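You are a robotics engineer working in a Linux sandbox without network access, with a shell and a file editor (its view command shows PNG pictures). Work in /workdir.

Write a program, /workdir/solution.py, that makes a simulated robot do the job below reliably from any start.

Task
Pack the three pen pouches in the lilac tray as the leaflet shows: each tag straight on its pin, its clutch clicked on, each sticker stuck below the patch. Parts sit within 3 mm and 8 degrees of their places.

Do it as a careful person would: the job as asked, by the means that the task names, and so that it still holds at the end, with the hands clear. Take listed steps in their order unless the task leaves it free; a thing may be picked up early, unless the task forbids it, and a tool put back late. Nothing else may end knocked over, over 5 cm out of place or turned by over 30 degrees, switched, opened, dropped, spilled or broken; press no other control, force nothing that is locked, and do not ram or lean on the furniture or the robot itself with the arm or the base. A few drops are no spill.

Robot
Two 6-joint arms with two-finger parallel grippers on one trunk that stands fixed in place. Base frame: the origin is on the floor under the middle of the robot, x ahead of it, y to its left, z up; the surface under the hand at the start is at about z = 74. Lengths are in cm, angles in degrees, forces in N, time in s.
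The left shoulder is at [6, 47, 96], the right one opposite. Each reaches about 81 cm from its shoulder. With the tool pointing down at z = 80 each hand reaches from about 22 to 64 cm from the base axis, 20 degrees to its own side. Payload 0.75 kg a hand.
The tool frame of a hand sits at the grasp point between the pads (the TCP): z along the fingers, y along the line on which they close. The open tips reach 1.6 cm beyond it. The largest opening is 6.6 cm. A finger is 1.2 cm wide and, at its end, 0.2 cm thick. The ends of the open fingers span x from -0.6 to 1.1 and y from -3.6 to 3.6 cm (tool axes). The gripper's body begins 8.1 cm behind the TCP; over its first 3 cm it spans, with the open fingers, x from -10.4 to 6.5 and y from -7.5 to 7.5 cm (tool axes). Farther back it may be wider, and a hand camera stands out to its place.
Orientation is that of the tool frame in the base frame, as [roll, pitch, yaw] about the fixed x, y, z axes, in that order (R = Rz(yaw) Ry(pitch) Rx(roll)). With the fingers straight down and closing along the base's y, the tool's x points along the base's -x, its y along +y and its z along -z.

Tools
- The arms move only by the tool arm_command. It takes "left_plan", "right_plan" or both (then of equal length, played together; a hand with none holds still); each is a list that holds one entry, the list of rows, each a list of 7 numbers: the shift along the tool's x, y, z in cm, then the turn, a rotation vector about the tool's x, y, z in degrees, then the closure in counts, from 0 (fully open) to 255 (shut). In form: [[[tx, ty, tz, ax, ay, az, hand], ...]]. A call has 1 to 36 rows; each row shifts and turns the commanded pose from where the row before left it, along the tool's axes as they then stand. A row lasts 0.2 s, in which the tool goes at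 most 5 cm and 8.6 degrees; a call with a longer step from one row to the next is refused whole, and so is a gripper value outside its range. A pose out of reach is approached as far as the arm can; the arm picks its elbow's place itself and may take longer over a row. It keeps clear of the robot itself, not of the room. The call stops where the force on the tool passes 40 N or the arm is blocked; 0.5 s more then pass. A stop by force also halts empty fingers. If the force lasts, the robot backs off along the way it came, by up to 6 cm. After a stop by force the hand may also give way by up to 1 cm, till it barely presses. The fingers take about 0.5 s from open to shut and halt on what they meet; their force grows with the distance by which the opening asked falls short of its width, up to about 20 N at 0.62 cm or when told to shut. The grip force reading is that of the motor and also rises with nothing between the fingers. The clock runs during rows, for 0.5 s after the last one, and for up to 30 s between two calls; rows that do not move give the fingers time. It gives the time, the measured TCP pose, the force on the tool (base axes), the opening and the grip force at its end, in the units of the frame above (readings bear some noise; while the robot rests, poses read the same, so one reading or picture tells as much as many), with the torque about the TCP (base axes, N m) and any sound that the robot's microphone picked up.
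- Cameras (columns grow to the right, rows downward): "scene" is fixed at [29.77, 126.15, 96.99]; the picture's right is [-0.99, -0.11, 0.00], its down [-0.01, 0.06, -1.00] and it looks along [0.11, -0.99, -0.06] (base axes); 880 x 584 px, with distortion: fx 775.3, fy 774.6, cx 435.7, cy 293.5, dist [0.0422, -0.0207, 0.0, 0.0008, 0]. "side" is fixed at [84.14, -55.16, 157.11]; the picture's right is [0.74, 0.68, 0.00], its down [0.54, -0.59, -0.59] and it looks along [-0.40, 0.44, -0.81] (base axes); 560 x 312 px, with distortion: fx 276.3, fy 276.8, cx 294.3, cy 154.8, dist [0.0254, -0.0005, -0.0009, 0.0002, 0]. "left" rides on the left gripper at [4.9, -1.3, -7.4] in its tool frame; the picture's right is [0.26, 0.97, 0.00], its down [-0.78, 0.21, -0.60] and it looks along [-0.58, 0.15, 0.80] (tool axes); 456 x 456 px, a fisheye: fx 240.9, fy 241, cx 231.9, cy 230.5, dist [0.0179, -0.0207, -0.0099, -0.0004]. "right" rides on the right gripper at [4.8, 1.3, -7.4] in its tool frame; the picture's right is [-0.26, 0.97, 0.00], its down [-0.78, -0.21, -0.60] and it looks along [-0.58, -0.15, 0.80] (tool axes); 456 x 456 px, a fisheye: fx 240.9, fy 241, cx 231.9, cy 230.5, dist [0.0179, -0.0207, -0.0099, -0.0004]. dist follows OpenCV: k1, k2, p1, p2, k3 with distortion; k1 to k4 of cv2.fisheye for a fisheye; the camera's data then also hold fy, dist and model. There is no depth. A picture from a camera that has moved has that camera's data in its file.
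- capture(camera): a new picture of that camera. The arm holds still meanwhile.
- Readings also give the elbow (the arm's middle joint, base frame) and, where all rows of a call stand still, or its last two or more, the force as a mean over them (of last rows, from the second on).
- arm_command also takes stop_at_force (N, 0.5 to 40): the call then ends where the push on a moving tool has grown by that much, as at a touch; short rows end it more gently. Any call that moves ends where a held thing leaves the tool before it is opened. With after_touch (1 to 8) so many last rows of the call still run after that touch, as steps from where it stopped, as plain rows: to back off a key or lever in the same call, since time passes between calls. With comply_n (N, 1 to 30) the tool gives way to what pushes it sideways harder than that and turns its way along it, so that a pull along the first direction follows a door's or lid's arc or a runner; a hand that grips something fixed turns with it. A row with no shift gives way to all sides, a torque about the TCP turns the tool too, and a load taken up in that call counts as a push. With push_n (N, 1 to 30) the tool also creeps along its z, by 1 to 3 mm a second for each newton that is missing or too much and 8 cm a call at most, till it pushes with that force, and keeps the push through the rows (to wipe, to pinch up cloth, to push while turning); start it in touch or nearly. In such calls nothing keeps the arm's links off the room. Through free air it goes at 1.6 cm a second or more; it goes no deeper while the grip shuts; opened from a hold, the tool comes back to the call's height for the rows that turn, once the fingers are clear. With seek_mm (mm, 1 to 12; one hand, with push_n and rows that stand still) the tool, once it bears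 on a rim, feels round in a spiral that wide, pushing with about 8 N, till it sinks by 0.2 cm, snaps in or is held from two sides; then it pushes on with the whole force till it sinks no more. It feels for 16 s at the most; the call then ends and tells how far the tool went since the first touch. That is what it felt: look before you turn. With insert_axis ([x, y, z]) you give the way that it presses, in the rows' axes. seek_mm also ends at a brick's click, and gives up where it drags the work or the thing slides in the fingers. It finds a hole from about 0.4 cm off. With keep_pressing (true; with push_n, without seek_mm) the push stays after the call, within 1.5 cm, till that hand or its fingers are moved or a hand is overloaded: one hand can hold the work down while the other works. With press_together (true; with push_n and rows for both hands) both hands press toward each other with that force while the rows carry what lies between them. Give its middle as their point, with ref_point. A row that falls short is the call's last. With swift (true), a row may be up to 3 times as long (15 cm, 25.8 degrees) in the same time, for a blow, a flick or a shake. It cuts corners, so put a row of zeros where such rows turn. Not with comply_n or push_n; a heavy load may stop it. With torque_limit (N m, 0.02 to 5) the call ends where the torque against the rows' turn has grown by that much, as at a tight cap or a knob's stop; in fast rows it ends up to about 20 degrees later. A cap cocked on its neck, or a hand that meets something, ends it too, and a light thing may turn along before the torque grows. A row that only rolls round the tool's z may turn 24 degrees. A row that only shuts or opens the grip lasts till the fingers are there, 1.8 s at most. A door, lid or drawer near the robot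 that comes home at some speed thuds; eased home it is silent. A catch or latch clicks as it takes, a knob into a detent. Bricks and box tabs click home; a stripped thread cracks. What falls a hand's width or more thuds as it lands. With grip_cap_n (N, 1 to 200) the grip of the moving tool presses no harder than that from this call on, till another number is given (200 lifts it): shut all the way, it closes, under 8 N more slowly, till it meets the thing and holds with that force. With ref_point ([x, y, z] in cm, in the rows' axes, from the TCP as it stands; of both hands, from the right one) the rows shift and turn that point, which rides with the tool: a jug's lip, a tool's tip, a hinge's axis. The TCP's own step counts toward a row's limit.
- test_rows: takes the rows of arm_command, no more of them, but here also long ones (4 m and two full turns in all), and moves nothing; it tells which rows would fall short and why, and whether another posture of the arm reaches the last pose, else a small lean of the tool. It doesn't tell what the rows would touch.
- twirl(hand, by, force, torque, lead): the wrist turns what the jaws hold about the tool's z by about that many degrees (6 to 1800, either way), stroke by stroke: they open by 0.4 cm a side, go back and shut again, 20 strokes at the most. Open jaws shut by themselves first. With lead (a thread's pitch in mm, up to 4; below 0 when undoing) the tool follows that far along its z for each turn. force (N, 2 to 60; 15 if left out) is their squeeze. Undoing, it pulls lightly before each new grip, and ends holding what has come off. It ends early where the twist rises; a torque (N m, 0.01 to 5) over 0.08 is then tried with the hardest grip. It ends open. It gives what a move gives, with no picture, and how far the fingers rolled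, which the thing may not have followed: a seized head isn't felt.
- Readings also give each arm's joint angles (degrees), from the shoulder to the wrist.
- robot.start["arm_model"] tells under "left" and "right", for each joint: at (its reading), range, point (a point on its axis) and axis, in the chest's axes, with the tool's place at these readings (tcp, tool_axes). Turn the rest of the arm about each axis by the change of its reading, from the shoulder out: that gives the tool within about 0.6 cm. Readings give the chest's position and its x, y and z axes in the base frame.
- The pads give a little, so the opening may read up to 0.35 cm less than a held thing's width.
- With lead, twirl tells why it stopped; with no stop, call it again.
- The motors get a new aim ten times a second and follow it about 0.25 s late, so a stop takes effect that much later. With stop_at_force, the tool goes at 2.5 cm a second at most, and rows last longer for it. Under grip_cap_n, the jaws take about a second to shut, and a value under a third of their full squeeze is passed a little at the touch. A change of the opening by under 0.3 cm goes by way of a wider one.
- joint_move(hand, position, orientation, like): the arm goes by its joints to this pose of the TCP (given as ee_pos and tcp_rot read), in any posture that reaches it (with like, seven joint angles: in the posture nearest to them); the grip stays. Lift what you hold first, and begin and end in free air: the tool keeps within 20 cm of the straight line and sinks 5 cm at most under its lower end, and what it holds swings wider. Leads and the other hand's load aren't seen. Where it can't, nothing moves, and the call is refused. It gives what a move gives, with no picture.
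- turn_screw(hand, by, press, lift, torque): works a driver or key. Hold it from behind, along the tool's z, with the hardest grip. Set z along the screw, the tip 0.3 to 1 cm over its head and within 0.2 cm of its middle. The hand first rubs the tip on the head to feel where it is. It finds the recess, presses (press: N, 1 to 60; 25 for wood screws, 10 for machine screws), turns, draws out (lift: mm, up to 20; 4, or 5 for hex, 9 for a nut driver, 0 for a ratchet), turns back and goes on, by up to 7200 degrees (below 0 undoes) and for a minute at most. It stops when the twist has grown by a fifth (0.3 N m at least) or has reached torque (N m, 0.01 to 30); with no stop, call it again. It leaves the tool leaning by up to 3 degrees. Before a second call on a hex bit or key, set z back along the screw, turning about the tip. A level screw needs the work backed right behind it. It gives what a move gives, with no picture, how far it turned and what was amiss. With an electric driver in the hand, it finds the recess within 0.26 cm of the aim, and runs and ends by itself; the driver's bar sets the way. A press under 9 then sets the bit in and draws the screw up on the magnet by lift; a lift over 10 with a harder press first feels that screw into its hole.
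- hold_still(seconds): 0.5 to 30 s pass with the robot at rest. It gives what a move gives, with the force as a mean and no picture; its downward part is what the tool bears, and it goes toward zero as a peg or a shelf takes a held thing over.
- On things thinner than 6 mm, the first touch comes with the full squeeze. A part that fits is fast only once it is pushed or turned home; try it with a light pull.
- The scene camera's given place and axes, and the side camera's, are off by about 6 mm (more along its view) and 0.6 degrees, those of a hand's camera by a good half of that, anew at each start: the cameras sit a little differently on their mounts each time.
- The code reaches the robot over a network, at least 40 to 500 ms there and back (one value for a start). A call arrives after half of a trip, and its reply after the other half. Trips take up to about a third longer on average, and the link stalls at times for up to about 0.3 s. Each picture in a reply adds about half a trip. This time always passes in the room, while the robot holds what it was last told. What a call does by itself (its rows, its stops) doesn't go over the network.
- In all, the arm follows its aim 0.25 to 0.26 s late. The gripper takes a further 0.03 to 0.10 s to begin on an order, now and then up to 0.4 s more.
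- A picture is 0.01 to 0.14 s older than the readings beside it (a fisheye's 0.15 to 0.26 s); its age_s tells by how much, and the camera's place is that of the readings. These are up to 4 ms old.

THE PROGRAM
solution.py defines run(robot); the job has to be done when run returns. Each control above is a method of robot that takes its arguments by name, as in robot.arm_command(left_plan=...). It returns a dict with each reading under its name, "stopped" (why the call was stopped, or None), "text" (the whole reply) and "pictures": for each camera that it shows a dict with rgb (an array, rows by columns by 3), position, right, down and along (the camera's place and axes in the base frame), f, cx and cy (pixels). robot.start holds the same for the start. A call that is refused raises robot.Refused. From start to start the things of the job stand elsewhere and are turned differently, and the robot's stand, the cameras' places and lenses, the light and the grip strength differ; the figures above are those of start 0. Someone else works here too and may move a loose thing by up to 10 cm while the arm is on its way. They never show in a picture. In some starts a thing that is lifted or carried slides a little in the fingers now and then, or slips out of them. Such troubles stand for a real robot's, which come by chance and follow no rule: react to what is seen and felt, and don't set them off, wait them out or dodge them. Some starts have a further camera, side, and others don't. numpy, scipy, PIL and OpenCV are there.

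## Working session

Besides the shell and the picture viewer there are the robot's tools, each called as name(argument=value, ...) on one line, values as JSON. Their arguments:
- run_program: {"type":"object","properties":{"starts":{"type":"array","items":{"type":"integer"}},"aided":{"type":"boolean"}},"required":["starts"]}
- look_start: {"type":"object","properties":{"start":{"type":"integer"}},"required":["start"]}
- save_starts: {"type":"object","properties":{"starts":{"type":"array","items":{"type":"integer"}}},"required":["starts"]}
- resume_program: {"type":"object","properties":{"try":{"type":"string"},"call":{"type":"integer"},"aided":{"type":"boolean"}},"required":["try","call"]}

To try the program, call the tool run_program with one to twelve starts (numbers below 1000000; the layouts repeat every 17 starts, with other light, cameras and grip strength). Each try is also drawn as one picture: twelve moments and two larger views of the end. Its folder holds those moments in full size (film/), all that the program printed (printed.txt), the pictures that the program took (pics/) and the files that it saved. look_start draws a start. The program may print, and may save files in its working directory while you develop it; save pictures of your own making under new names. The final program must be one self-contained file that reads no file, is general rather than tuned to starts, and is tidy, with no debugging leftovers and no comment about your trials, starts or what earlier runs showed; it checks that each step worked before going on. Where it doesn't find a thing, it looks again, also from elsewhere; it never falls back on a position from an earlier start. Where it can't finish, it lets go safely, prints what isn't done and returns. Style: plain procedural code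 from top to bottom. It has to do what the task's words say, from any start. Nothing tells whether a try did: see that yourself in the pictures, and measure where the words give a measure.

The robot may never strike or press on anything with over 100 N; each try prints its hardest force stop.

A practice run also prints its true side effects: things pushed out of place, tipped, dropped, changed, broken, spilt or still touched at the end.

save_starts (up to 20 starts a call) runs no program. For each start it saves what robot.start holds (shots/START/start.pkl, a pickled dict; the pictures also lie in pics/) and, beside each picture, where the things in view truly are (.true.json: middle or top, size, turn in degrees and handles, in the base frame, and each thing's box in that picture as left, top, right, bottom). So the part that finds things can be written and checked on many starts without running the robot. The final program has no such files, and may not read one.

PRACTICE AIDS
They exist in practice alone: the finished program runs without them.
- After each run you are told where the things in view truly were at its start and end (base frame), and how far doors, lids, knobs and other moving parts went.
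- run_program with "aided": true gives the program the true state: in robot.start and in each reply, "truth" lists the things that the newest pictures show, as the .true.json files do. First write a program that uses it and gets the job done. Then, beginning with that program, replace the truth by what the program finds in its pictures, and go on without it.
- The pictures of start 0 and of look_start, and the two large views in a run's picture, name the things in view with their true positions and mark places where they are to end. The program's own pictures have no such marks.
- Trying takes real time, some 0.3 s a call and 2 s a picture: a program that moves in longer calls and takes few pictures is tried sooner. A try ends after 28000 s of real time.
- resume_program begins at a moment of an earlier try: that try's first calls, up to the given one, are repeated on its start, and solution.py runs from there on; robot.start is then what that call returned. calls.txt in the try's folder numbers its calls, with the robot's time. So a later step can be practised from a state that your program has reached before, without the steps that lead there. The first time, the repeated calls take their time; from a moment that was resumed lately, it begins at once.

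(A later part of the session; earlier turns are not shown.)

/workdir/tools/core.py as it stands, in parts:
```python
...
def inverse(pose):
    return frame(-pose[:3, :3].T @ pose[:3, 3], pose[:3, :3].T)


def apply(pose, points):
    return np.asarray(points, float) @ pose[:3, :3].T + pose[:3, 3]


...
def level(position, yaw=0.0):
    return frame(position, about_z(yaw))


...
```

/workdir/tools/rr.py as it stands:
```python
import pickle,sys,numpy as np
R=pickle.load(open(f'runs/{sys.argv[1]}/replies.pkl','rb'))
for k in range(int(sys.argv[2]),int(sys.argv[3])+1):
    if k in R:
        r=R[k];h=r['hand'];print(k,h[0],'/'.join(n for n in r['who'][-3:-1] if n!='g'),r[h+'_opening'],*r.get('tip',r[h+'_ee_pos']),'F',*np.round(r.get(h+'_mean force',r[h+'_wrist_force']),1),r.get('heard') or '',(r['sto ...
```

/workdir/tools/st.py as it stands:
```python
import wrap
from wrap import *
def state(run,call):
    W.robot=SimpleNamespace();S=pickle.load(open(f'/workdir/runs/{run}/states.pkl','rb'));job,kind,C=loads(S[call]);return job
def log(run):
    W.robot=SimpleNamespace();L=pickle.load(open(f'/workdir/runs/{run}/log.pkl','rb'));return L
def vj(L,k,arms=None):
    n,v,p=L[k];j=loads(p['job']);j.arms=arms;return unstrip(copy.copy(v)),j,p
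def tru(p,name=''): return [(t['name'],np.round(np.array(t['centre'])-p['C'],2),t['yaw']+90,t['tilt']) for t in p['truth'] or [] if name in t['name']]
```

View /workdir/runs/061_start231/film.png

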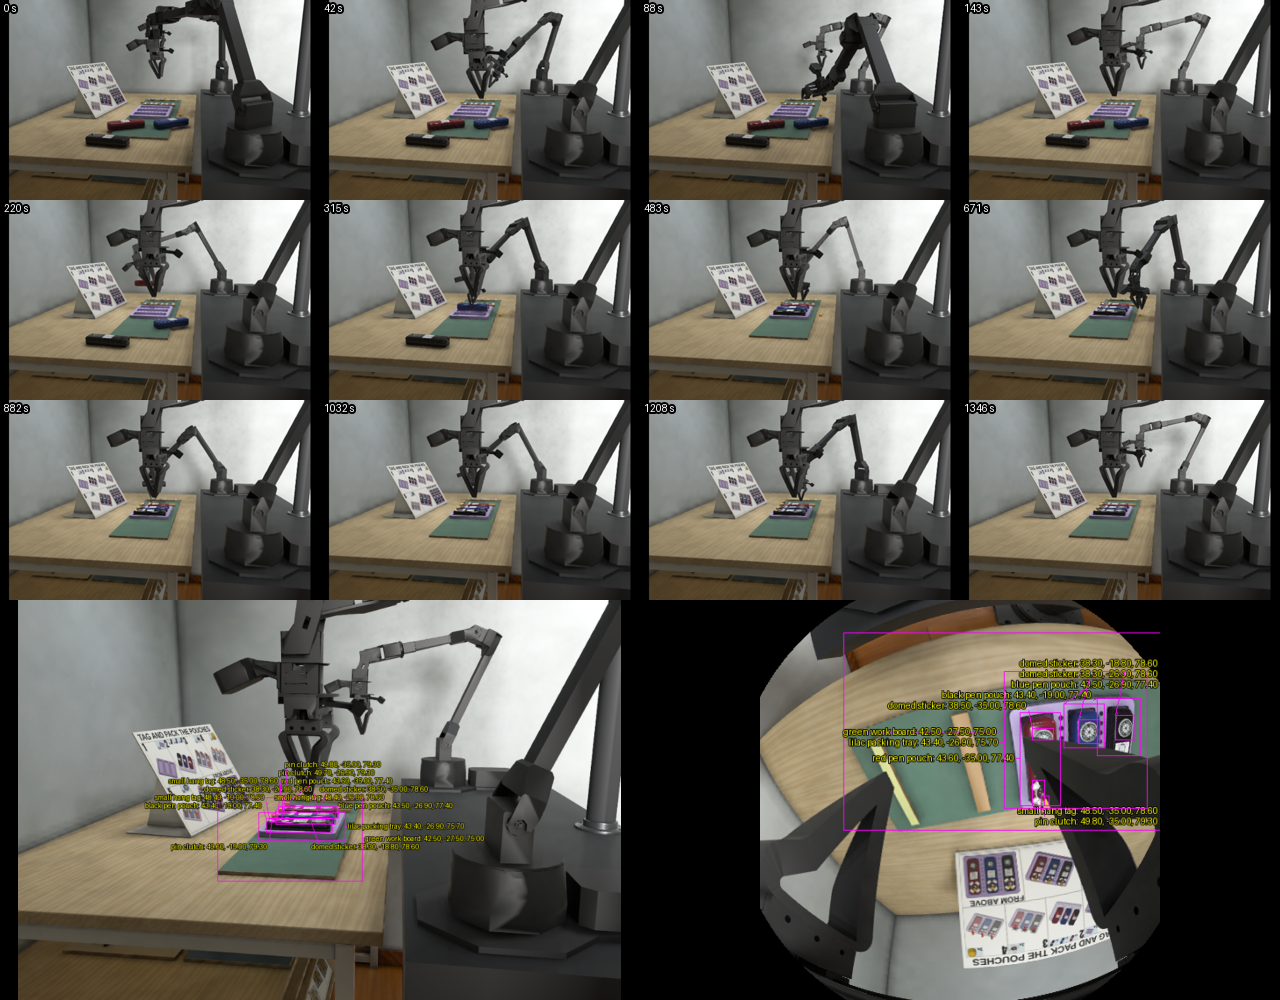

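```bash
cd /workdir/tools; python t55.py 56 061 | grep -v press; grep -E "tray|MOVE pouch|CHECK.*pouch" ../runs/061_start231/trace.txt | head -30
```

```text
232 419 r el46 -10/100/3 -15/53/3 -9/49/3 -13/11/3 -12/7/3 -9/-3/5 -7/-3/6 5/-4/6 12/-5/7 16/-5/8 19/0/0 | lat -6 -8 rise -2 | err r6 l-8
232 465 r el51 1/104/3 5/83/4 3/36/4 4/19/4 0/-1/4 9/-4/5 17/-4/6 19/-4/8 24/-3/0 | lat -0 -0 rise -1 | err r16 l-6
240 446 r el45 -13/82/3 -12/39/3 -12/22/4 -8/15/3 -7/-4/4 -3/-7/5 2/-6/7 6/-6/7 15/-6/7 20/-7/9 17/-2/1 | lat 2 -8 rise -6 | err r-11 l3
240 495 r el49 -14/71/1 -10/70/2 -11/53/3 -8/49/3 -10/28/3 -7/12/4 -2/11/5 0/11/7 4/11/8 2/14/0 | lat 8 8 rise 3 | err r-6 l23
240 551 l el48 -7/107/3 6/100/4 6/57/3 5/32/4 4/14/3 3/-4/4 8/-5/5 10/-5/7 13/-5/9 9/0/1 | lat 1 -2 rise -2 | err r4 l3
240 599 r el49 -3/118/2 2/103/3 6/58/3 6/42/3 -5/3/3 9/2/3 15/-1/6 16/-1/7 21/-1/9 33/3/1 | lat 3 5 rise -2 | err r2 l8
242 456 r el51 -11/108/3 -13/84/3 -21/29/3 -22/11/3 -19/9/4 -12/7/6 -5/6/7 3/5/7 10/8/7 | lat -0 4 rise 4 | err r-5 l-16
242 506 r el46 -4/108/2 4/102/3 3/54/3 5/39/3 7/21/3 -0/-6/4 1/-7/5 7/-10/7 9/-10/7 13/-11/10 22/-21/8 | lat -1 -13 rise -24 | err r-8 l19
242 632 l el54 -6/100/3 -3/70/3 0/52/3 -2/21/4 1/1/3 0/-8/5 2/-8/7 5/-9/9 7/-6/0 | lat -5 -14 rise -19 | err r-13 l1
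249 495 r el45 -21/70/2 -14/65/2 -12/61/3 -8/56/3 -11/38/3 -13/17/4 -14/8/5 -11/7/6 -9/7/8 -1/14/0 | lat -1 -2 rise -17 | err r-20 l2
249 539 r el49 -8/74/1 2/72/2 3/60/3 8/57/3 4/27/3 10/19/3 9/7/7 15/8/8 19/14/0 | lat 1 4 rise 5 | err r3 l-1
257 402 r el45 -20/106/3 -24/57/3 -33/26/3 -36/4/3 -31/4/4 -27/1/6 -18/4/6 -14/4/8 -5/7/-0 | lat 2 2 rise 4 | err r-27 l3
257 497 r el49 -9/80/3 -12/62/3 -15/46/3 -19/18/4 -10/15/4 -2/16/4 -2/16/7 10/16/7 15/14/9 7/19/0 | lat 3 2 rise -1 | err r4 l10
257 540 r el49 -11/66/2 -9/52/2 -4/47/3 -7/34/3 2/25/4 3/21/5 6/23/7 9/23/9 13/28/0 | lat 3 -10 rise -7 | err r-34 l-29
257 585 r el50 4/118/2 13/109/4 7/64/3 -2/22/3 -3/7/3 11/4/4 13/2/6 15/2/8 17/4/1 | lat 8 15 rise 10 | err r4 l-1
259 487 r el46 -5/96/2 6/92/3 3/62/4 -1/26/3 -3/1/4 -2/-1/6 4/-2/7 18/0/7 20/-2/8 33/-1/8 | lat -3 -11 rise -16 | err r29 l7
259 537 l el52 -9/109/2 3/108/3 4/69/4 8/45/3 -1/13/3 -5/-1/5 -3/-1/6 9/1/8 17/1/0 | lat -5 -11 rise -19 | err r-3 l-2
259 586 r el48 -2/120/3 3/87/3 7/53/3 3/32/3 4/16/4 10/0/4 15/-1/5 22/-2/7 23/-3/8 29/-3/8 | lat 6 -1 rise 2 | err r14 l2
0 55 18 r -3±15 l 1±11 size 16 max 45
55 180 11 r -3±10 l 1±8 size 12 max 21
57 MOVE pouch right 2 (6.90,28.23,1.69 y-152 t0) y-152p-20 > red y-0p-20
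71  tray (0.00,0.00,0.02 y0 t0)
85  tray False
87  tray False
89  tray (-0.01,0.49,0.02 y0 t0)
89  CHECK v30 pouch red True (-0.01,-0.10,0.01 y0 t0) T(0.0,-7.6,0.9 y0 t0)
89 MOVE pouch right 0 (-12.62,22.68,1.48 y35 t0) y35p10 > blue y0p10
103  tray (-0.00,0.51,-0.00 y0 t0)
117  tray (0.01,0.53,0.01 y0 t0)
117  CHECK v33 pouch blue True (0.09,0.10,0.08 y0 t0) T(0.1,0.6,0.9 y0 t0)
117 MOVE pouch left 5 (8.94,46.89,0.70 y-5 t0) y-5p10 > (-3.20,27.50,1.60 y0 t0) y-0p10
143 MOVE pouch right 0 (-3.20,27.50,1.60 y0 t0) y-0p10 > black y0p10
156  tray (0.02,0.51,0.00 y0 t0)
169  tray (0.01,0.52,-0.00 y0 t0)
169  CHECK v38 pouch black True (-0.00,-0.01,0.08 y1 t0) T(0.0,8.5,0.9 y1 t0)
```

```bash
cd /workdir/tools; python rr.py 061_start231 71 86; cat > t56.py <<'EOF'
# measured sticker offsets against the truth
from st import *
import re,glob,sys
rows=[]
for d in sorted(sum((glob.glob('../runs/'+a+'_*') for a in sys.argv[1:]),[])):
    L=log(d.split('/')[-1]);last={}
    for l in open(d+'/trace.txt'):
        w=l.split()
        if len(w)>5 and w[1]=='CHECK' and w[3]=='sticker':
            T=L[int(w[2][1:])][2]['truth'];e=np.array([float(x) for x in re.findall(r'-?\d+\.?\d*',l.split('(')[1])][:2])
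            p=[t for t in T if t['name'].startswith(w[4]+' pen pouch')];s=[t for t in T if 'sticker' in t['name']]
            if not p or not s: continue
            p=p[0];P=level(p['centre'],(p['yaw']+90)*DEG);x=min((apply(inverse(P),t['centre'])[:2]-(-5.1,0) for t in s),key=np.linalg.norm)
            rows.append((*e,*x));last.setdefault(w[4],[]).append((e,x,w[5]))
    for c,v in last.items():
        if np.hypot(*v[-1][1])>0.21: print(d[-12:],c,[(np.round(e,2).tolist(),np.round(x,2).tolist()) for e,x,ok in v[-2:]])
r=np.array(rows);d=r[:,2:]-r[:,:2];print(len(r),'truth-measured',d.mean(0).round(3),d.std(0).round(3),'truth',r[:,2:].mean(0).round(3),r[:,2:].std(0).round(3))
EOF
python t56.py 053 055 056 061
```

```text
053_start208 red [([-0.12, 0.12], [-0.2, 0.11]), ([-0.13, 0.16], [-0.2, 0.11])]
055_start210 red [([0.1, -0.15], [0.1, -0.21]), ([0.1, -0.13], [0.1, -0.21])]
055_start211 black [([-0.05, -0.19], [-0.1, -0.2]), ([-0.02, -0.14], [-0.1, -0.2])]
055_start214 blue [([0.02, -0.2], [-0.0, -0.2]), ([0.03, -0.14], [-0.1, -0.2])]
056_start209 blue [([0.16, 0.18], [0.2, 0.2]), ([0.18, 0.15], [0.2, 0.2])]
056_start212 red [([0.08, -0.15], [0.1, -0.19]), ([0.08, -0.11], [0.1, -0.19])]
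056_start222 black [([0.08, -0.18], [0.1, -0.2]), ([0.11, -0.17], [0.1, -0.2])]
056_start225 red [([0.09, -0.19], [0.1, -0.19]), ([0.11, -0.18], [0.1, -0.19])]
061_start235 black [([-0.08, -0.19], [-0.1, -0.19]), ([-0.07, -0.21], [-0.1, -0.29])]
061_start235 red [([0.03, -0.1], [0.1, -0.19]), ([0.04, -0.08], [0.1, -0.19])]
061_start249 black [([-0.13, -0.15], [-0.1, -0.09]), ([-0.1, -0.16], [-0.1, -0.19])]
061_start257 black [([0.01, 0.2], [0.1, 0.2]), ([0.05, 0.17], [0.1, 0.2])]
189 truth-measured [-0.02 -0.01] [0.04 0.05] truth [ 0.01 -0.02] [0.1  0.12]Traceback (most recent call last):
  File "/workdir/tools/rr.py", line 2, in <module>
    R=pickle.load(open(f'runs/{sys.argv[1]}/replies.pkl','rb'))
                  ~~~~^^^^^^^^^^^^^^^^^^^^^^^^^^^^^^^^^^^^^^^^
FileNotFoundError: [Errno 2] No such file or directory: 'runs/061_start231/replies.pkl'
```

```bash
cd /workdir; python tools/rr.py 061_start231 71 88; sed -n '/^57 MOVE/,/^89 CHECK/p' runs/061_start231/trace.txt | head -14;  sed -n '/^376 MOVE/,+8p' runs/061_start242/trace.txt; sed -n '/^408 MOVE/,+6p' runs/061_start259/trace.txt; sed -n '/^245 MOVE/,+8p' runs/061_start231/trace.txt
```

```text
72 r travel/go 5.11 0.03 -8.07 3.73 F 0.8 -0.7 1.6  
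73 r home_in 5.11 -0.31 -7.43 2.13 F 1.6 1.6 2.8  
74 r home_in 5.11 -0.23 -8.06 1.91 F -3.2 0.2 2.7  
75 r home_in 5.11 -0.28 -7.91 2.03 F -7.1 -1.0 2.4  
76 r home_in 5.11 -0.16 -8.07 2.08 F -6.9 -0.6 2.7  
77 r lower/sink_to 5.11 -0.08 -8.07 1.71 F -5.2 -0.5 2.7  
78 r lower/sink_to 5.11 -0.05 -8.07 1.33 F -4.6 -0.4 2.4  
79 r lower/sink_to 5.11 -0.04 -8.08 0.94 F -4.1 -0.4 2.6  
80 r lower/sink_to 5.11 0.01 -8.09 0.51 F -4.8 -0.3 2.7  
81 r lower/sink_to 5.11 -0.03 -8.09 0.27 F -5.6 -0.4 3.4  
82 r carry_out/let_go 6.56 0.03 -8.23 0.26 F 4.7 0.2 0.3  
83 r let_go/rise 6.61 0.18 -8.22 2.98 F -1.2 -0.8 -5.9  
84 r travel/go 6.61 0.18 -8.15 3.37 F 0.6 0.5 2.9  
86 r travel/go 6.61 -0.11 -8.11 5.43 F -0.4 -0.6 2.6  
88 r travel/go 6.61 -0.56 -8.7 5.48 F 2.0 1.5 4.3  
57 MOVE pouch right 2 (6.90,28.23,1.69 y-152 t0) y-152p-20 > red y-0p-20
60  seen v26 True (6.90,28.25,1.53 y-153 t0) T(6.9,28.3,0.5 y-153 t0)
62  home True [0.1  0.05 0.29] 1c drag 3.2
66  reached True [ 0.1  -0.   -0.28] F -0.9
68  picked (0.06,0.00,0.33 y0 t0) 5.11
71  held v27 (-0.01,-0.00,0.18 y0 t0) (4.10,-11.85,5.35 y0 t1) T(4.1,-11.8,4.2 y0 t1)
71  tray (0.00,0.00,0.02 y0 t0)
76  home True [-0.08 -0.07  0.16] 4c drag 2.8
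81  lowered True [ 0.04 -0.1   0.15] [-5.58 -0.39  3.42]
85  tray False
87  tray False
89  tray (-0.01,0.49,0.02 y0 t0)
89  CHECK v30 pouch red True (-0.01,-0.10,0.01 y0 t0) T(0.0,-7.6,0.9 y0 t0)
89 MOVE pouch right 0 (-12.62,22.68,1.48 y35 t0) y35p10 > blue y0p10
376 MOVE clutch right 2 (-4.95,-39.93,-1.80 y60 t0) y60p20 > red y46p20
378  seen v59 True (-4.95,-39.90,-1.85 y0 t0) T(-5.0,-39.8,-1.9 y-33 t0)
381  home True [-0.02  0.02  0.14] 2c drag 4.2
383  reached False [0.05 0.02 0.38] F 4.5
385  picked None 2.71
385 MOVE clutch right 2 (-4.95,-39.90,-1.85 y90 t0) y90p20 > red y46p20
387  seen v60 True (-4.93,-39.97,-1.85 y0 t0) T(-5.0,-39.8,-1.9 y-33 t0)
391  home True [-0.06  0.11  0.23] 3c drag 3.8
394  reached True [0.09 0.09 0.06] F -0.4
408 MOVE clutch right 2 (-4.99,-39.95,-1.80 y60 t0) y60p20 > red y45p20
410  seen v63 True (-5.03,-39.87,-1.86 y0 t0) T(-5.0,-39.8,-1.9 y-33 t0)
413  home True [0.11 0.03 0.28] 2c drag 4.1
416  reached False [0.15 0.01 0.3 ] F 6.1
418  picked None 2.74
418 MOVE clutch right 2 (-5.03,-39.87,-1.86 y75 t0) y75p20 > red y45p20
420  seen v64 True (-5.03,-39.91,-1.86 y0 t0) T(-5.0,-39.8,-1.9 y-33 t0)
245 MOVE review none
245 MOVE clutch right 0 (-1.42,-42.00,-1.80 y0 t0) y-0p0 > black y45p0
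248  seen v51 False (-1.49,-42.12,-1.86 y-180 t179) T(-1.5,-42.1,-1.9 y-8 t180)
248  picked None 2.7
248 MOVE clutch right 1 (-15.35,1.22,-1.80 y45 t0) y45p-10 > black y45p-10
250  seen v52 True (-15.29,1.24,-1.86 y-0 t0) T(-15.4,1.2,-1.9 y-113 t0)
256  home True [0.07 0.07 0.01] 5c drag 3.8
258  reached True [0.02 0.03 0.1 ] F -0.1
260  picked (-0.01,0.00,-0.05 y0 t0) 1.38
```

```bash
cd /workdir; cat src/60_things.py
```

```text
# ---------------------------------------------------------------- the things' shapes

# A pouch's, tag's or sticker's frame lies in the middle of its top, with x toward the pin or the hole.
# A clutch's frame lies in its middle, with z toward its dome.
POCKETS = {"red": -8.0, "blue": 0.0, "black": 8.0}
POUCH_HALF, POUCH_HEIGHT, PIN_HEIGHT = (8.25, 2.6), 3.2, 0.92
PIN_AT, PATCH_AT, STICKER_AT = 6.2, -0.4, -5.1
HOLE_AT, TAG_THICKNESS, STICKER_THICKNESS = 1.28, 0.1, 0.3
FOOT = np.array([0, 0, -0.65])
TURNED_OVER = frame((0, 0, -POUCH_HEIGHT), about_x(np.pi))

POUCH_HULL = np.vstack([oblong(0, 0, z, POUCH_HALF[0] - inset, POUCH_HALF[1] - inset, 1.5 - inset)[1::3]
                        for inset, drop in ((0.7, 0), (0.43, 0.05), (0.2, 0.2), (0.05, 0.43), (0, 0.7))
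                        for z in (-drop, drop - POUCH_HEIGHT)])
TAG_HULL = np.vstack([oblong(0, 0, z, 2.73, 2.43, 0.9)[1::3] for z in (0, -TAG_THICKNESS)])
STICKER_HULL = np.vstack([circle(0, 0, z, 1.7)[::2] for z in (-0.03, -STICKER_THICKNESS)])
CLUTCH_HULL = np.vstack([circle(*FOOT, 0.75)] + [circle(0, 0, 0.65 - 0.2 * part ** 2, 0.75 * part) for part in (0.3, 0.6, 0.8, 1)])


def free_arcs(discs, spacing, sign, holes=()):
    """The outline of a union of discs, without what lies in the holes."""
    rows = np.vstack([outline(circle(x, y, 0, radius), spacing, sign) for x, y, radius in discs])
    for x, y, radius in (*discs, *holes):
        rows = rows[np.hypot(rows[:, 0] - x, rows[:, 1] - y) > radius - 0.01]
    return rows


def both_edges(lines, half_width):
    """The two edges of dark lines."""
    across = half_width * lines[:, 3:] @ about_z(np.pi / 2).T
    return np.vstack([np.hstack([lines[:, :3] + sign * across, sign * lines[:, 3:]]) for sign in (1, -1)])


def leaf_lines():
    """The lines round a tag's four leaves."""
    leaf = np.vstack([(1.2, 0.56, 0), circle(2.03, 1.09, 0, 0.52)[np.r_[54:72, 0:18]],
                      circle(1.53, 1.75, 0, 0.52)[np.r_[70:72, 0:35]], (0.86, 1.15, 0)])
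    lines = np.vstack([outline(leaf * (sx, sy, 1), 0.2, sx * sy) for sx in (1, -1) for sy in (1, -1)])
    return lines[np.hypot(lines[:, 0], lines[:, 1]) > 1.8]


PATCH_EDGES = outline(oblong(PATCH_AT, 0, 0, 1.75, 1.75, 0.02), 0.2)
DISC_EDGES = free_arcs([(0, 0, 1.58)], 0.14, -1)
MOON, MOON_BITE = (0.22, 0.06, 0.73), (0.42, -0.28, 0.62)
TAG_PRINT = np.vstack([free_arcs([(0, 0, 1.6)], 0.14, -1, [(HOLE_AT, 0, 0.45)]),
                       free_arcs([MOON], 0.12, 1, [(*MOON_BITE[:2], 0.72)]),
                       [row for row in free_arcs([MOON_BITE], 0.12, -1) if np.hypot(*(row[:2] - MOON[:2])) < 0.6]])
TAG_EDGES = np.vstack([both_edges(leaf_lines(), 0.05), TAG_PRINT])
HUB_EDGES = free_arcs([(0, 0, 0.92)], 0.14, 1)
STICKER_RINGS = np.vstack([HUB_EDGES, free_arcs([(0, 0, 1.56)], 0.14, -1)])


# ---------------------------------------------------------------- seeing the things

def fit_patch(view, guess, reach=1.0, tilt=0.005):
    """A pouch's pose from its white patch alone."""
    seeds = seek_outline(view, view.green, guess, PATCH_EDGES, reach, np.arange(-8, 9, 4) * DEG)
    fits = [fit_outline(view, view.green, seed, PATCH_EDGES, [0.5, 0.5, 0.5, tilt, tilt, 0.1], (5, 3, 2, 2)) for _, seed in seeds[:2]]
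    fits = [fit for fit in fits if fit.share > 0.7 and fit.seen * fit.share > 0.5]
    return max(fits, key=lambda fit: fit.good.sum()).pose if fits else None


def top_colours(view, pose):
    """The colours that show of a pouch's top beside its patch, and those of the patch."""
    return [np.vstack([rgb[valid] for rgb, valid, _ in (plan_view(view, pose @ frame((x, 0, 0)), *half, 0.2) for x in places)])
            for places, half in (((4.5, -4.9), (2.5, 1.7)), ((PATCH_AT,), (1.5, 1.5)))]


def bears_patch(view, pose):
    top, white = top_colours(view, pose)
    return len(top) > 400 and len(white) > 60 and np.median(top[:, 1]) < 0.6 * np.percentile(white[:, 1], 75)


def headline_contrast(view, pose):
    """How much darker than its surroundings the arched headline looks that a patch bears on the pin's side."""
    across = np.linspace(-1.2, 1.2, 25)
    arches = [np.stack([PATCH_AT + along - 0.1 * across ** 2, across, 0 * across], axis=1) for along in (0.68, 1.0, 1.32)]
    pixels = project(view, apply(pose, arches))
    below, line, above = np.log(sample(view.green, pixels) + 5)
    valid = sample(view.clear, pixels).min(axis=0) > 0.9
    return ((below + above) / 2 - line)[valid].sum() / max(valid.sum(), 1)


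def fit_whole_pouch(view, seed, turns, least):
    """A pouch's pose round a patch; the body's outline and the patch's headline tell which way it lies."""
    spread = [0.5, 0.5, 0.8, 0.15, 0.1, 0.1]
    patch = fit_outline(view, view.green, seed, PATCH_EDGES, spread, (4, 3, 2))
    if patch.share < 0.6 or patch.seen < 0.6:
        return None
    fits = []
    for turn in turns:
        pose = patch.pose @ level((PATCH_AT, 0, 0), turn * DEG) @ frame((-PATCH_AT, 0, 0))
        headline = headline_contrast(view, pose)
        for reaches in ((5, 3), (3, 2)):
            edges = np.vstack([PATCH_EDGES, silhouette(view, pose, POUCH_HULL, 0.3, -1)])
            fit = fit_outline(view, view.green, pose, edges, spread, reaches, 5)
            pose = fit.pose
        fits.append((fit.good.sum() + 100 * headline, fit))
    fit, body = max(fits, key=lambda each: each[0])[1], slice(len(PATCH_EDGES), None)
    sound = fit.good[:len(PATCH_EDGES)].mean() > 0.5 and fit.good[body].sum() > least * fit.visible[body].sum() > 50 * least
    return fit.pose if sound and bears_patch(view, fit.pose) and tilt_of(fit.pose) < 45 * DEG else None


def is_fallen(pose):
    return tilt_of(pose) > 50 * DEG


def facing(pose, eye):
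    """The cosine of the angle from which an eye sees a thing's top."""
    eye = apply(inverse(pose), eye)
    return eye[2] / np.linalg.norm(eye)


def fit_fallen_pouch(view, pose):
    """The pose of a pouch on its side, from its outline, which doesn't tell its top from its bottom."""
    middle = frame((0, 0, POUCH_HEIGHT / 2))
    pose, hull = pose @ inverse(middle), apply(middle, POUCH_HULL)
    for reaches, roll in (((16, 10), 0.01), ((8, 5), 0.03), ((4, 3), 0.06), ((3, 2), 0.06)):
        fit = fit_outline(view, view.green, pose, silhouette(view, pose, hull, 0.3, -1), [1.5, 0.3, 1.5, roll, 0.15, 0.03], reaches, 5)
        pose = fit.pose
    return pose @ middle if fit.share > 0.6 and fit.seen > 0.6 and abs(pose[2, 2]) < 0.6 and pose[2, 3] > TABLE + 2 else None


def see_pouch(job, view, guess, turns=(0, 180)):
    if is_fallen(guess):
        return fit_fallen_pouch(view, guess)
    seeds = [seed for height in (0, -0.8, 0.8)
             for seed in seek_outline(view, view.green, raised(guess, height), PATCH_EDGES, 2.5, np.arange(-20, 21, 5) * DEG, 0.08)]
    return fit_whole_pouch(view, max(seeds, key=lambda seed: seed[0])[1], turns, 0.35) if seeds else None


def colour_of(view, pose):
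    """An upright pouch's colour, from the least glaring parts of its top held against the white of its patch."""
    if is_fallen(pose):
        return None
    top, white = top_colours(view, pose)
    red, _, blue = (np.median(top[np.argsort(top[:, 1])[:len(top) // 2]], axis=0) + 15) / np.percentile(white, 75, axis=0)
    return "red" if red > 1.35 * blue else "blue" if blue > 1.35 * red else "black"


def see_tag(job, view, guess):
    fits = []
    for _, seed in seek_outline(view, view.grey, guess, TAG_PRINT, 1.5, np.arange(-42, 43, 6) * DEG)[:1]:
        for _ in range(2):
            rough = fit_outline(view, view.grey, seed, TAG_PRINT, [0.5, 0.5, 0.6, 0.2, 0.25, 0.15], (6, 4, 2), 5)
            seeds = seek_outline(view, view.grey, rough.pose, TAG_EDGES, 0.2, np.arange(-9, 10, 3) * DEG)
            seed = seeds[0][1] if seeds else rough.pose
            fits.append(fit_outline(view, view.grey, seed, TAG_EDGES, [0.3, 0.3, 0.3, 0.1, 0.1, 0.1], (4, 2, 2), 5))
            seed = fits[-1].pose
    fits = [fit for fit in fits if fit.share > 0.72 and fit.seen > 0.55]
    return min(fits, key=lambda fit: fit.miss).pose if fits else None


def spokes_of(view, pose):
    """The eightfold pattern in the brightness round a sticker's middle: a complex number for its strength and its turn."""
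    angles = np.arange(360) * DEG
    rings = np.multiply.outer(np.linspace(0.35, 0.62, 5), np.stack([np.cos(angles), np.sin(angles), 0 * angles], axis=1))
    pixels = project(view, apply(pose, rings))
    light, valid = np.log(sample(view.grey, pixels) + 5).mean(axis=0), sample(view.clear, pixels).min(axis=0) > 0.9
    light = (light - light[valid].sum() / max(valid.sum(), 1)) * valid
    return -light @ np.exp(8j * angles) / (np.linalg.norm(light) * np.sqrt(180) + 1e-9)


def see_sticker(job, view, guess):
    """A sticker's pose; its eight spokes give the turn nearest to the guess.  Under glare only its rim shows."""
    for _, seed in seek_outline(view, view.grey, guess, STICKER_RINGS, 1.5)[:2]:
        fit = fit_outline(view, view.grey, seed, STICKER_RINGS, [0.5, 0.5, 0.5, 0.1, 0.1, 0], (4, 3, 2, 2), 5)
        if fit.share > 0.75 and fit.seen > 0.6:
            return fit.pose @ level(ORIGIN, np.angle(spokes_of(view, fit.pose)) / 8)
    rim = silhouette(view, guess, STICKER_HULL, 0.14)
    for _, seed in seek_outline(view, view.grey, guess, rim, 1.0)[:1]:
        fit = fit_outline(view, view.grey, seed, rim, [0.5, 0.5, 0.2, 0.02, 0.02, 0], (4, 3, 2))
        glare = plan_view(view, fit.pose, 1, 1, 0.1)[0].mean(axis=2)
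        if fit.share > 0.55 and fit.seen > 0.6 and np.median(glare) > 215:
            return fit.pose
    return None


def fit_clutch(view, pose, spread, rounds=((8, 4), (3, 2))):
    bare = altered(view, clear=view.lens)
    for reaches in rounds:
        fit = fit_outline(bare, view.yellow, pose, silhouette(view, pose, CLUTCH_HULL, 0.08), spread, reaches, 1.5)
        pose = fit.pose
    return fit


def clutch_pose(place, tilt, yaw=0.0):
    """A clutch whose dome is tipped from upright by tilt toward the heading yaw."""
    return frame(place, about_z(yaw) @ about_y(tilt))


def yellow_contours(view):
    """The outlines of yellow areas, by several standards."""
    red, green, blue = np.moveaxis(blurred(view.rgb, 0.8) + 1, 2, 0)
    for limit in (0.38, 0.54, 0.26):
        mask = np.uint8((blue < limit * green) & (green > 0.64 * red) & (green < 1.35 * red) & (green > 35) & (view.lens > 0))
        yield from cv2.findContours(cv2.morphologyEx(mask, cv2.MORPH_CLOSE, np.ones((3, 3))), cv2.RETR_EXTERNAL, cv2.CHAIN_APPROX_NONE)[0]


def yellow_blobs(job, view):
    """The middles of the yellow things of a clutch's size."""
    places, ground = [], blocks_of(job, []) + [block(pouch.pose, POUCH_HALF) for pouch in things_of(job, POUCH)]
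    floors = sorted({each.top for each in ground}, reverse=True)
    for contour in yellow_contours(view):
        moments = cv2.moments(cv2.convexHull(contour))
        if moments["m00"] < 15 or cv2.contourArea(contour) < 0.6 * moments["m00"]:
            continue
        middle = np.array([moments["m10"], moments["m01"]]) / moments["m00"]
        options = np.array([on_level(view, middle, floor + 0.7) for floor in floors])
        place = options[np.argmin(np.abs(heights(ground, options) - floors) > 0.05)]
        width = view.focal[0] * 1.65 / np.linalg.norm(place - view.pose[:3, 3])
        sides = np.array(cv2.minAreaRect(contour)[1]) + 1
        if (0.6 * width < sides.min() and sides.max() < 1.6 * width and sample(view.clear, middle) > 0.9 and rays(view, middle)[2] < -0.35
                and all(np.linalg.norm(place - other) > 1.2 for other in places)):
            places.append(place)
    return places


def hole_contrast(view, pose):
    """How much darker the middle of a clutch's foot looks than the ring round it."""
    middle, ring = (sample(view.grey, project(view, apply(pose, circle(*FOOT, radius)))) for radius in (0.08, 0.47))
    return 1 - middle.mean() / (np.percentile(ring, 25) + 1)


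def rim_contrast(view, pose):
    """How much the brightness changes where a clutch's side meets the end that faces the camera."""
    eye = apply(inverse(pose), view.pose[:3, 3])
    rim, inward = (0.45, -1) if eye[2] > 0 else (FOOT[2], 1)
    near = circle(0, 0, 0, 1) @ eye > 0.7 * np.hypot(*eye[:2])
    end, side = (np.log(sample(view.green, project(view, apply(pose, points[near]))) + 3)
                 for points in (circle(0, 0, rim + 0.08 * (eye[2] > 0), 0.55), circle(0, 0, rim + 0.25 * inward, 0.75)))
    return min(abs(np.median(end - side)), 0.8)


def see_clutch(job, view, guess):
    """A clutch's pose near a guess: upright, upside down or on its side."""
    places = [place for place in yellow_blobs(job, view) if np.linalg.norm(place - guess[:3, 3]) < 3]
    if not places:
        return None
    place, options = min(places, key=lambda place: np.linalg.norm(place - guess[:3, 3])), []
    for tilt, yaw in [(0, 0), (180, 0)] + [(90, yaw) for yaw in range(0, 360, 30)]:
        middle = on_level(view, project(view, place), place[2] + (0.05 if tilt == 90 else -0.05))
        spread = [0.01, 0.3, 0.3, 0.25, 0.01, 0] if tilt == 90 else [0.3, 0.3, 0.01, 0.01, 0.01, 0]
        fit = fit_clutch(view, clutch_pose(middle, tilt * DEG, yaw * DEG), spread)
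        sight = view.pose[:3, 3] - middle
        facing, hole = -fit.pose[:3, 2] @ sight / np.linalg.norm(sight), hole_contrast(view, fit.pose)
        evidence = 0 if facing < 0.3 else 0.5 if hole < 0.25 else -0.5
        options.append((fit.miss + evidence - 0.3 * rim_contrast(view, fit.pose) - 0.05 * (fit.pose[:3, 2] @ guess[:3, 2] > 0.8), fit))
    fit = min(options, key=lambda option: option[0])[1]
    return fit.pose if fit.share > 0.45 else None


def spot_discs(job, view, reach):
    """The tags and stickers that a picture shows on rails, on the board, on the table or on pouches."""
    eye, pouches, fits = view.pose[:3, 3], things_of(job, POUCH), []
    for (height, handicap), kind in product(((RAIL + 0.15, 0), (BOARD - 0.3, 0.06), (2.1, 0)), DISCS):
        seeds = seek_outline(view, view.grey, level((*eye[:2], height)), DISC_EDGES if kind is TAG else HUB_EDGES, reach, cell=0.12)
        for score, seed in seeds[:12]:
            if score < 0.4 or height > 0 and not any(apart(pouch.pose, seed) < 10 for pouch in pouches):
                continue
            if kind is TAG:
                seed = next((pose for _, pose in seek_outline(view, view.grey, seed, TAG_PRINT, 0.3, np.arange(0, 360, 10) * DEG)), seed)
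            for tilt, reaches in ((0.06, (3, 2)), (0.4, (5, 3, 2))):
                fit = fit_outline(view, view.grey, seed, TAG_PRINT if kind is TAG else STICKER_RINGS,
                                  [0.5, 0.5, 0.4, tilt, tilt, 0.15 * (kind is TAG)], reaches, 5)
                least = 0.88 if kind is TAG else 0.95 - 0.3 * min(0.7, abs(spokes_of(view, fit.pose)))
                if fit.share > least and fit.seen > 0.7:
                    fits.append((fit.miss + handicap + tilt / 3, kind, fit.pose))
    found = []
    for _, kind, pose in sorted(fits, key=lambda fit: fit[0]):
        pixel, sight = project(view, pose[:3, 3]), np.linspace(pose[:3, 3], eye, 40)
        if (all(np.hypot(*(on_level(view, pixel, other[2, 3]) - other[:3, 3])[:2]) > 1.5 for _, other in found)
                and (heights(blocks_of(job, pouches), sight) - sight[:, 2]).max() < 1.3):
            found.append((kind, pose))
    return found


def spot_fallen_pouches(view, reach, upright):
    """The pouches that lie on their sides: dark bars that aren't upright pouches."""
    view, found = altered(view, clear=view.clear.copy()), []
    for pose in upright:
        mask_out(view, apply(pose, POUCH_HULL), 4)
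    rgb, valid, places = plan_view(view, level((*view.pose[:2, 3], BOARD + POUCH_HALF[1])), reach, reach, 0.25)
    for limit in (0.4, 0.55):
        dark = np.uint8(valid & (blurred(rgb[..., 1], 1) < limit * np.median(view.rgb[view.clear > 0, 1])))
        for contour in cv2.findContours(cv2.morphologyEx(dark, cv2.MORPH_OPEN, np.ones((4, 4))), cv2.RETR_EXTERNAL, cv2.CHAIN_APPROX_NONE)[0]:
            middle, sides, angle = cv2.minAreaRect(np.float32(places[contour[:, 0, 1], contour[:, 0, 0], :2]))
            if 14 < max(sides) < 22 and 3 < min(sides) < 11:
                bar = level((*middle, places[0, 0, 2]), (angle + 90 * (sides[0] < sides[1])) * DEG)
                found.append((POUCH, fit_fallen_pouch(view, bar @ frame((0, -POUCH_HEIGHT / 2, 0), about_x(np.pi / 2)))))
    return found


def spot_things(job, view):
    """The kind and pose of everything that a picture shows on the table."""
    eye = view.pose[:3, 3]
    reach = min(28, 1.5 * eye[2] + 3)
    found = [(CLUTCH, level(place)) for place in yellow_blobs(job, view)] + spot_discs(job, view, reach)
    for score, seed in seek_outline(view, view.green, level((*eye[:2], 1.4)), PATCH_EDGES, reach, np.arange(0, 90, 10) * DEG, 0.14)[:6]:
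        if score > 0.4:
            found.append((POUCH, fit_whole_pouch(view, seed, (0, 90, 180, 270), 0.5)))
    if job.searches > 1 and not all_known(job, POUCH):
        upright = [pose for kind, pose in found if kind is POUCH and pose is not None]
        found += spot_fallen_pouches(view, reach, upright + [pouch.pose for pouch in things_of(job, POUCH)])
    return [(kind, pose) for kind, pose in found if pose is not None and TABLE - 1 < pose[2, 3] < 6
            and (WORK_AREA[0] - 3 < pose[:2, 3]).all() and (pose[:2, 3] < WORK_AREA[1] + 3).all()
            and np.hypot(*(pose[:2, 3] - eye[:2])) < 1.3 * reach]
```

```bash
cd /workdir; cat src/75_scene.py; awk 'length>130' tools/core.py | wc -l; awk 'length>140' tools/core.py | wc -l; python -m pyflakes tools/core.py 2>&1 | head
```

```text
# ---------------------------------------------------------------- what is known to lie where

def new_job(robot):
    arms = {hand: new_arm(robot, hand) for hand in HANDS}
    return SimpleNamespace(arms=arms, working=arms["left"], tray=np.eye(4), rails=[], things=[], hint=ORIGIN, searches=0,
                           mishaps=[], before_leaflet=[ORIGIN[:2]])


def things_of(job, kind):
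    return [thing for thing in job.things if thing.kind is kind]


def others(job, thing):
    return [each for each in job.things if each is not thing]


def placed(job, kind, colour):
    """The thing of this kind that has been seen in its place on or as the pouch of this colour, or None."""
    return next((thing for thing in things_of(job, kind) if thing.home == colour), None)


def goal_of(job, kind, colour):
    if kind is POUCH:
        return job.tray @ frame((0, POCKETS[colour], POCKET_FLOOR + POUCH_HEIGHT))
    return placed(job, POUCH, colour).pose @ MOUNTS[kind.name]


def is_over_tray(job, pose):
    return (np.abs(apply(inverse(job.tray), pose[:3, 3])[:2]) < TRAY_HALF).all()


def settled(pose):
    """A measured pose, made level where it nearly is."""
    return level(pose[:3, 3], yaw_of(pose)) if tilt_of(pose) < 5 * DEG else pose


def forget(job, thing, place):
    job.things, job.hint = others(job, thing), place


def grounded(job, view, pose):
    """A flat thing's pose; where it seems to lie a little under the ground, it is moved up along the line of sight."""
    ground = heights(blocks_of(job, []), pose[:3, 3]) + TAG_THICKNESS
    if not 0 < ground - pose[2, 3] < 0.8:
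        return pose
    return frame(on_level(view, project(view, pose[:3, 3]), ground), pose[:3, :3])


def note_things(job, view):
    """Add what a picture shows to what is known; a nearer sight replaces a farther one."""
    for kind, pose in spot_things(job, view):
        distance = np.linalg.norm(pose[:3, 3] - view.pose[:3, 3])
        thing = next((each for each in job.things if (each.kind is kind or each.kind in DISCS and kind in DISCS)
                      and apart(each.pose, pose) < (2 if kind is CLUTCH else 3.3)), None)
        if thing is None:
            thing = SimpleNamespace(home=None, distance=np.inf, failures=0)
            job.things.append(thing)
        if distance < thing.distance and not thing.home:
            thing.kind, thing.pose, thing.distance = kind, settled(grounded(job, view, pose)), distance
            thing.colour = colour_of(view, pose) if kind is POUCH else None
            note_rail(job, thing)
            job.before_leaflet.append(pose[:2, 3])


def all_known(job, kind):
    things = things_of(job, kind)
    return len({thing.colour for thing in things} if kind is POUCH else things) >= len(POCKETS)


def search(job, kinds):
    """Look over the table, starting where something was last missed, till all things of these kinds are known.

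    Each search looks from other angles than the one before.
    """
    places = [np.array([x, y, BOARD]) for x in (-8, 10) for y in (-40, -22, 0, 22, 40)]
    swing, job.searches = (0, 25, -25)[job.searches % 3], job.searches + 1
    place = np.r_[np.clip(job.hint[:2], *WORK_AREA), BOARD]
    if POUCH not in kinds:
        note_things(job, look_at(job, place, 7, -swing))
    while not all(all_known(job, kind) for kind in kinds):
        note_things(job, look_at(job, place, 13, swing))
        if not places:
            break
        place = places.pop(int(np.argmin([np.linalg.norm(each - job.hint) + np.linalg.norm(each - place) for each in places])))


def look_closely(job, kind):
    """Measure each loose thing of a kind anew from near by."""
    for thing in things_of(job, kind):
        pose = None if thing.home else kind.see(job, look_at(job, thing.pose[:3, 3], 5), thing.pose)
        if pose is not None:
            thing.pose, thing.distance = settled(pose), 0


def look_at_side(job, pouch):
    """Find out which face of a fallen pouch is its top: the one in view bears the patch or it doesn't."""
    for swing in (0, 30, -30):
        view, pouch.distance = look_at(job, pouch.pose[:3, 3], 7, swing, pouch.pose), np.inf
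        note_things(job, view)
        if not is_fallen(pouch.pose):
            return
        pose = fit_fallen_pouch(view, pouch.pose)
        for face in () if pose is None else (pose, pose @ TURNED_OVER):
            if facing(face, view.pose[:3, 3]) > 0.5 and len(top_colours(view, face)[1]) > 200:
                pouch.pose = face if bears_patch(view, face) else face @ TURNED_OVER
                return
    forget(job, pouch, pouch.pose[:3, 3])


def is_on_rail(job, thing):
    """The tags and the stickers start out on narrow rails, with their rims free on both sides."""
    return (thing.kind in DISCS and abs(thing.pose[2, 3] - RAIL) < 0.7 and thing.pose[2, 2] > 0.99
            and not is_over_tray(job, thing.pose))


def note_rail(job, thing):
    if is_on_rail(job, thing):
        rail = level((*thing.pose[:2, 3], RAIL))
        job.rails = [each for each in job.rails if apart(inverse(each.into), rail) > 3.3]
        job.rails.append(block(rail, (3.5, 1.3 if thing.kind is TAG else 1.0)))


def shift_tray(job, move):
    job.tray = move @ job.tray
    for thing in job.things:
        if thing.home:
            thing.pose = move @ thing.pose


def sight_tray(job, view):
    """Measure the tray anew, as it may have been moved; False if it isn't made out.  Its rows of holes also fit a hole or two off."""
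    view = altered(view, clear=view.clear.copy())
    for pouch in things_of(job, POUCH):
        mask_out(view, apply(pouch.pose, POUCH_HULL))
    spread, reaches = [0.5, 0.5, 0.1, 0.003, 0.003, 0.03], (5, 3, 2)
    fit = fit_outline(view, view.grey, job.tray, TRAY_EDGES, spread, reaches)
    rivals = [fit_outline(view, view.grey, fit.pose @ frame((slip, 0, 0)), TRAY_EDGES, spread, reaches) for slip in TRAY_SLIPS]
    fit = max([fit] + [rival for rival in rivals if rival.good.sum() > 1.12 * fit.good.sum() + 3], key=lambda fit: fit.good.sum())
    if fit.share < 0.7 or fit.good.sum() < 30:
        guess = search_tray(view, job.tray[:3, 3], 12)
        fit = None if guess is None else fit_tray(view, guess)
    if fit:
        shift_tray(job, settled(fit.pose) @ inverse(job.tray))
    return bool(fit)


def sight_pouch(job, view, pouch):
    """Measure a packed pouch anew by its patch, if need be after its tray; False if the patch isn't made out."""
    pose = fit_patch(view, pouch.pose)
    if pose is None:
        pose = fit_patch(view, pouch.pose, 3.0)
    if pose is None and sight_tray(job, view):
        pose = fit_patch(view, pouch.pose)
    if pose is None:
        return False
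    if apart(pose, pouch.pose) > 0.8:
        shift_tray(job, settled(pose) @ inverse(pouch.pose))
    move = settled(pose) @ inverse(pouch.pose)
    for thing in job.things:
        if thing.home == pouch.home:
            thing.pose = move @ thing.pose
    return True


28
6
python3.13: No module named pyflakes
```

```bash
cd /workdir; awk 'length>128 {print FILENAME":"FNR": "$0}' src/*.py; python - <<'EOF'
import ast,re,collections
s=open('/workdir/tools/core.py').read();t=ast.parse(s)
names=collections.Counter(n.id for n in ast.walk(t) if isinstance(n,ast.Name) and isinstance(n.ctx,ast.Load))
for n in t.body:
    if isinstance(n,ast.FunctionDef):
        if not names[n.name]: print('unused',n.name)
        loads={x.id for x in ast.walk(n) if isinstance(x,ast.Name) and isinstance(x.ctx,ast.Load)}
        for x in ast.walk(n):
            if isinstance(x,ast.Name) and isinstance(x.ctx,ast.Store) and x.id not in loads and x.id!='_': print(n.name,'local',x.id)
        for a in n.args.args:
            if a.arg not in loads: print(n.name,'arg',a.arg)
    if isinstance(n,ast.Assign):
        for x in ast.walk(n.targets[0]):
            if isinstance(x,ast.Name) and not names[x.id]: print('unused',x.id)
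at=collections.Counter(n.attr for n in ast.walk(t) if isinstance(n,ast.Attribute) and isinstance(n.ctx,ast.Load))
for n in ast.walk(t):
    if isinstance(n,ast.Attribute) and isinstance(n.ctx,ast.Store) and not at[n.attr]: print('attr',n.attr)
    if isinstance(n,ast.Call) and getattr(n.func,'id','')in('SimpleNamespace','new_kind'):
        for k in n.keywords:
            if k.arg and not at[k.arg]: print('field',k.arg)
EOF
```

```text
src/20_arm.py:96:     return errors[:6] + np.stack([0 * nod, errors[6] * (np.sin(upper) + 0.6 * np.sin(fore) - 1.3), errors[7] * (np.sin(fore) - 1),
src/20_arm.py:98:                                   sag * (np.cos(fore) * np.sin(nod) + np.sin(fore) * np.cos(roll) * np.cos(nod)), 0 * nod], axis=-1)
src/49_room.py:13: BODY_POINTS = np.vstack([[(x, y, z) for x in np.linspace(-10.75, 6.15, 9) for y in np.linspace(-7.5, 7.5, 8) for z in (-9.7, -12.7)],
src/49_room.py:42:         blocks += [block_round(thing)] if tilt_of(pose) > 44 * DEG else [block(pose @ frame(place), half) for place, half in thing.kind.parts]
src/49_room.py:86:     """How far the gripper's body stays from obstacles, the leaning leaflet, the wall at the table's end and the robot's plate."""
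src/49_room.py:115:         corners = [shifted(pose, about_z(heading(arm, pose[:3, 3])) @ (-draw, 0, lift + more)) for pose, lift in zip((here, tip), lifts)]
src/49_room.py:137:     """A picture of a place, from open fingertips that point at it from about that far away, and if given from before an upright face."""
src/49_room.py:143:         options.append((strain(arm, tip) + (pitch / 25) ** 2 + abs(turn) / 40 + more / 3 + (arm is not job.working) + 20 * hidden, arm, tip))
src/60_things.py:17: CLUTCH_HULL = np.vstack([circle(*FOOT, 0.75)] + [circle(0, 0, 0.65 - 0.2 * part ** 2, 0.75 * part) for part in (0.3, 0.6, 0.8, 1)])
src/60_things.py:58:     fits = [fit_outline(view, view.green, seed, PATCH_EDGES, [0.5, 0.5, 0.5, tilt, tilt, 0.1], (5, 3, 2, 2)) for _, seed in seeds[:2]]
src/60_things.py:119:         fit = fit_outline(view, view.green, pose, silhouette(view, pose, hull, 0.3, -1), [1.5, 0.3, 1.5, roll, 0.15, 0.03], reaches, 5)
src/60_things.py:128:              for seed in seek_outline(view, view.green, raised(guess, height), PATCH_EDGES, 2.5, np.arange(-20, 21, 5) * DEG, 0.08)]
src/60_things.py:197:         yield from cv2.findContours(cv2.morphologyEx(mask, cv2.MORPH_CLOSE, np.ones((3, 3))), cv2.RETR_EXTERNAL, cv2.CHAIN_APPROX_NONE)[0]
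src/60_things.py:213:         if (0.6 * width < sides.min() and sides.max() < 1.6 * width and sample(view.clear, middle) > 0.9 and rays(view, middle)[2] < -0.35
src/60_things.py:248:         options.append((fit.miss + evidence - 0.3 * rim_contrast(view, fit.pose) - 0.05 * (fit.pose[:3, 2] @ guess[:3, 2] > 0.8), fit))
src/60_things.py:257:         seeds = seek_outline(view, view.grey, level((*eye[:2], height)), DISC_EDGES if kind is TAG else HUB_EDGES, reach, cell=0.12)
src/60_things.py:262:                 seed = next((pose for _, pose in seek_outline(view, view.grey, seed, TAG_PRINT, 0.3, np.arange(0, 360, 10) * DEG)), seed)
src/60_things.py:286:         for contour in cv2.findContours(cv2.morphologyEx(dark, cv2.MORPH_OPEN, np.ones((4, 4))), cv2.RETR_EXTERNAL, cv2.CHAIN_APPROX_NONE)[0]:
src/60_things.py:299:     for score, seed in seek_outline(view, view.green, level((*eye[:2], 1.4)), PATCH_EDGES, reach, np.arange(0, 90, 10) * DEG, 0.14)[:6]:
src/70_kinds.py:15:     are before, in and after the grip; width: the readings that count as a hold; lead: the point that is aimed; hover: the height for aiming; tolerance: how well it is aimed."""
src/70_kinds.py:24:     + [(abs(x) / 4, frame((0, side, -POUCH_HEIGHT / 2), about_x(-side * 90 * DEG)) @ pointing((x, 0, 0), yaw * DEG, pitch * DEG))
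src/70_kinds.py:25:        for side, x, yaw, pitch in product((1, -1), (0, -3, 3), (0, 180), range(-30, 41, 10))],       # for one that lies on its side
src/70_kinds.py:27:     opening=FULL_OPENING, gap=5.1, width=(2.8, 5.5), release=FULL_OPENING, lead=ORIGIN, hover=1.8, tolerance=0.11, turns=[0], roll=0.72)
src/70_kinds.py:34:     opening=FULL_OPENING, gap=5.8, width=(5.15, 6.15), release=FULL_OPENING, lead=np.array([HOLE_AT, 0, 0]), hover=1.5, tolerance=0.06, turns=[0], roll=0.45)
src/70_kinds.py:39:     opening=2.7, gap=1.4, width=(1.1, 1.65), release=2.7, lead=FOOT, hover=1.4, tolerance=0.045, turns=range(0, 360, 15), roll=0.22)
src/70_kinds.py:45: PINCH = new_kind("pinch", [(0, shifted(edge_grip(0.5, 0, pitch * DEG), (3.4, 0, 0.05))) for pitch in range(0, 46, 5)], roll=0.45)
src/75_scene.py:131:     """Measure the tray anew, as it may have been moved; False if it isn't made out.  Its rows of holes also fit a hole or two off."""
src/75_scene.py:138:     fit = max([fit] + [rival for rival in rivals if rival.good.sum() > 1.12 * fit.good.sum() + 3], key=lambda fit: fit.good.sum())
src/80_plan.py:105:     """A pouch can wait in a free pocket, either way round, or on a bare spot.  One that has fallen over is let go there half righted."""
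src/80_plan.py:111:     return [(pose, pose) for pose in [pocket for pocket in pockets if is_vacant(job, pouch, pocket, (7.7, 2.1), POCKET_FLOOR)] + bare]
src/80_plan.py:126:         stages += [(spot @ frame((0, 0, 1.4), about_x(roll * DEG)), raised(spot, TAG_THICKNESS)) for spot in bare for roll in (30, -30)]
src/80_plan.py:143:     if thing.kind is POUCH and (thing.colour not in (colour, None) or not is_vacant(job, thing, goal, (7.7, 2.1), POCKET_FLOOR)):
src/80_plan.py:155:     colours = [colour for colour in POCKETS if not placed(job, kind, colour) and all(placed(job, need, colour) for need in needs)]
src/85_handle.py:47:     if not (travel(job, arm, raised(tip, 2.6)) and home_in(arm, tip[:3, 3] + (0, 0, 1.0), tolerance=0.2 if kind is POUCH else 0.12)):
src/85_handle.py:119:     return np.hypot(*(apply(pose, kind.lead) - kind.lead)[:2]) < 0.2 and tilt_of(pose) < 12 * DEG and abs(yaw_of(pose)) < 6 * DEG
src/85_handle.py:182:         tip = turned if np.isfinite(strain(arm, turned)) and body_clearance(job, blocks_of(job, job.things), turned) > 0.3 else goal @ move.grip
see_pouch arg job
see_tag arg job
see_sticker arg job
press_down arg job
unused run
attr reply
```

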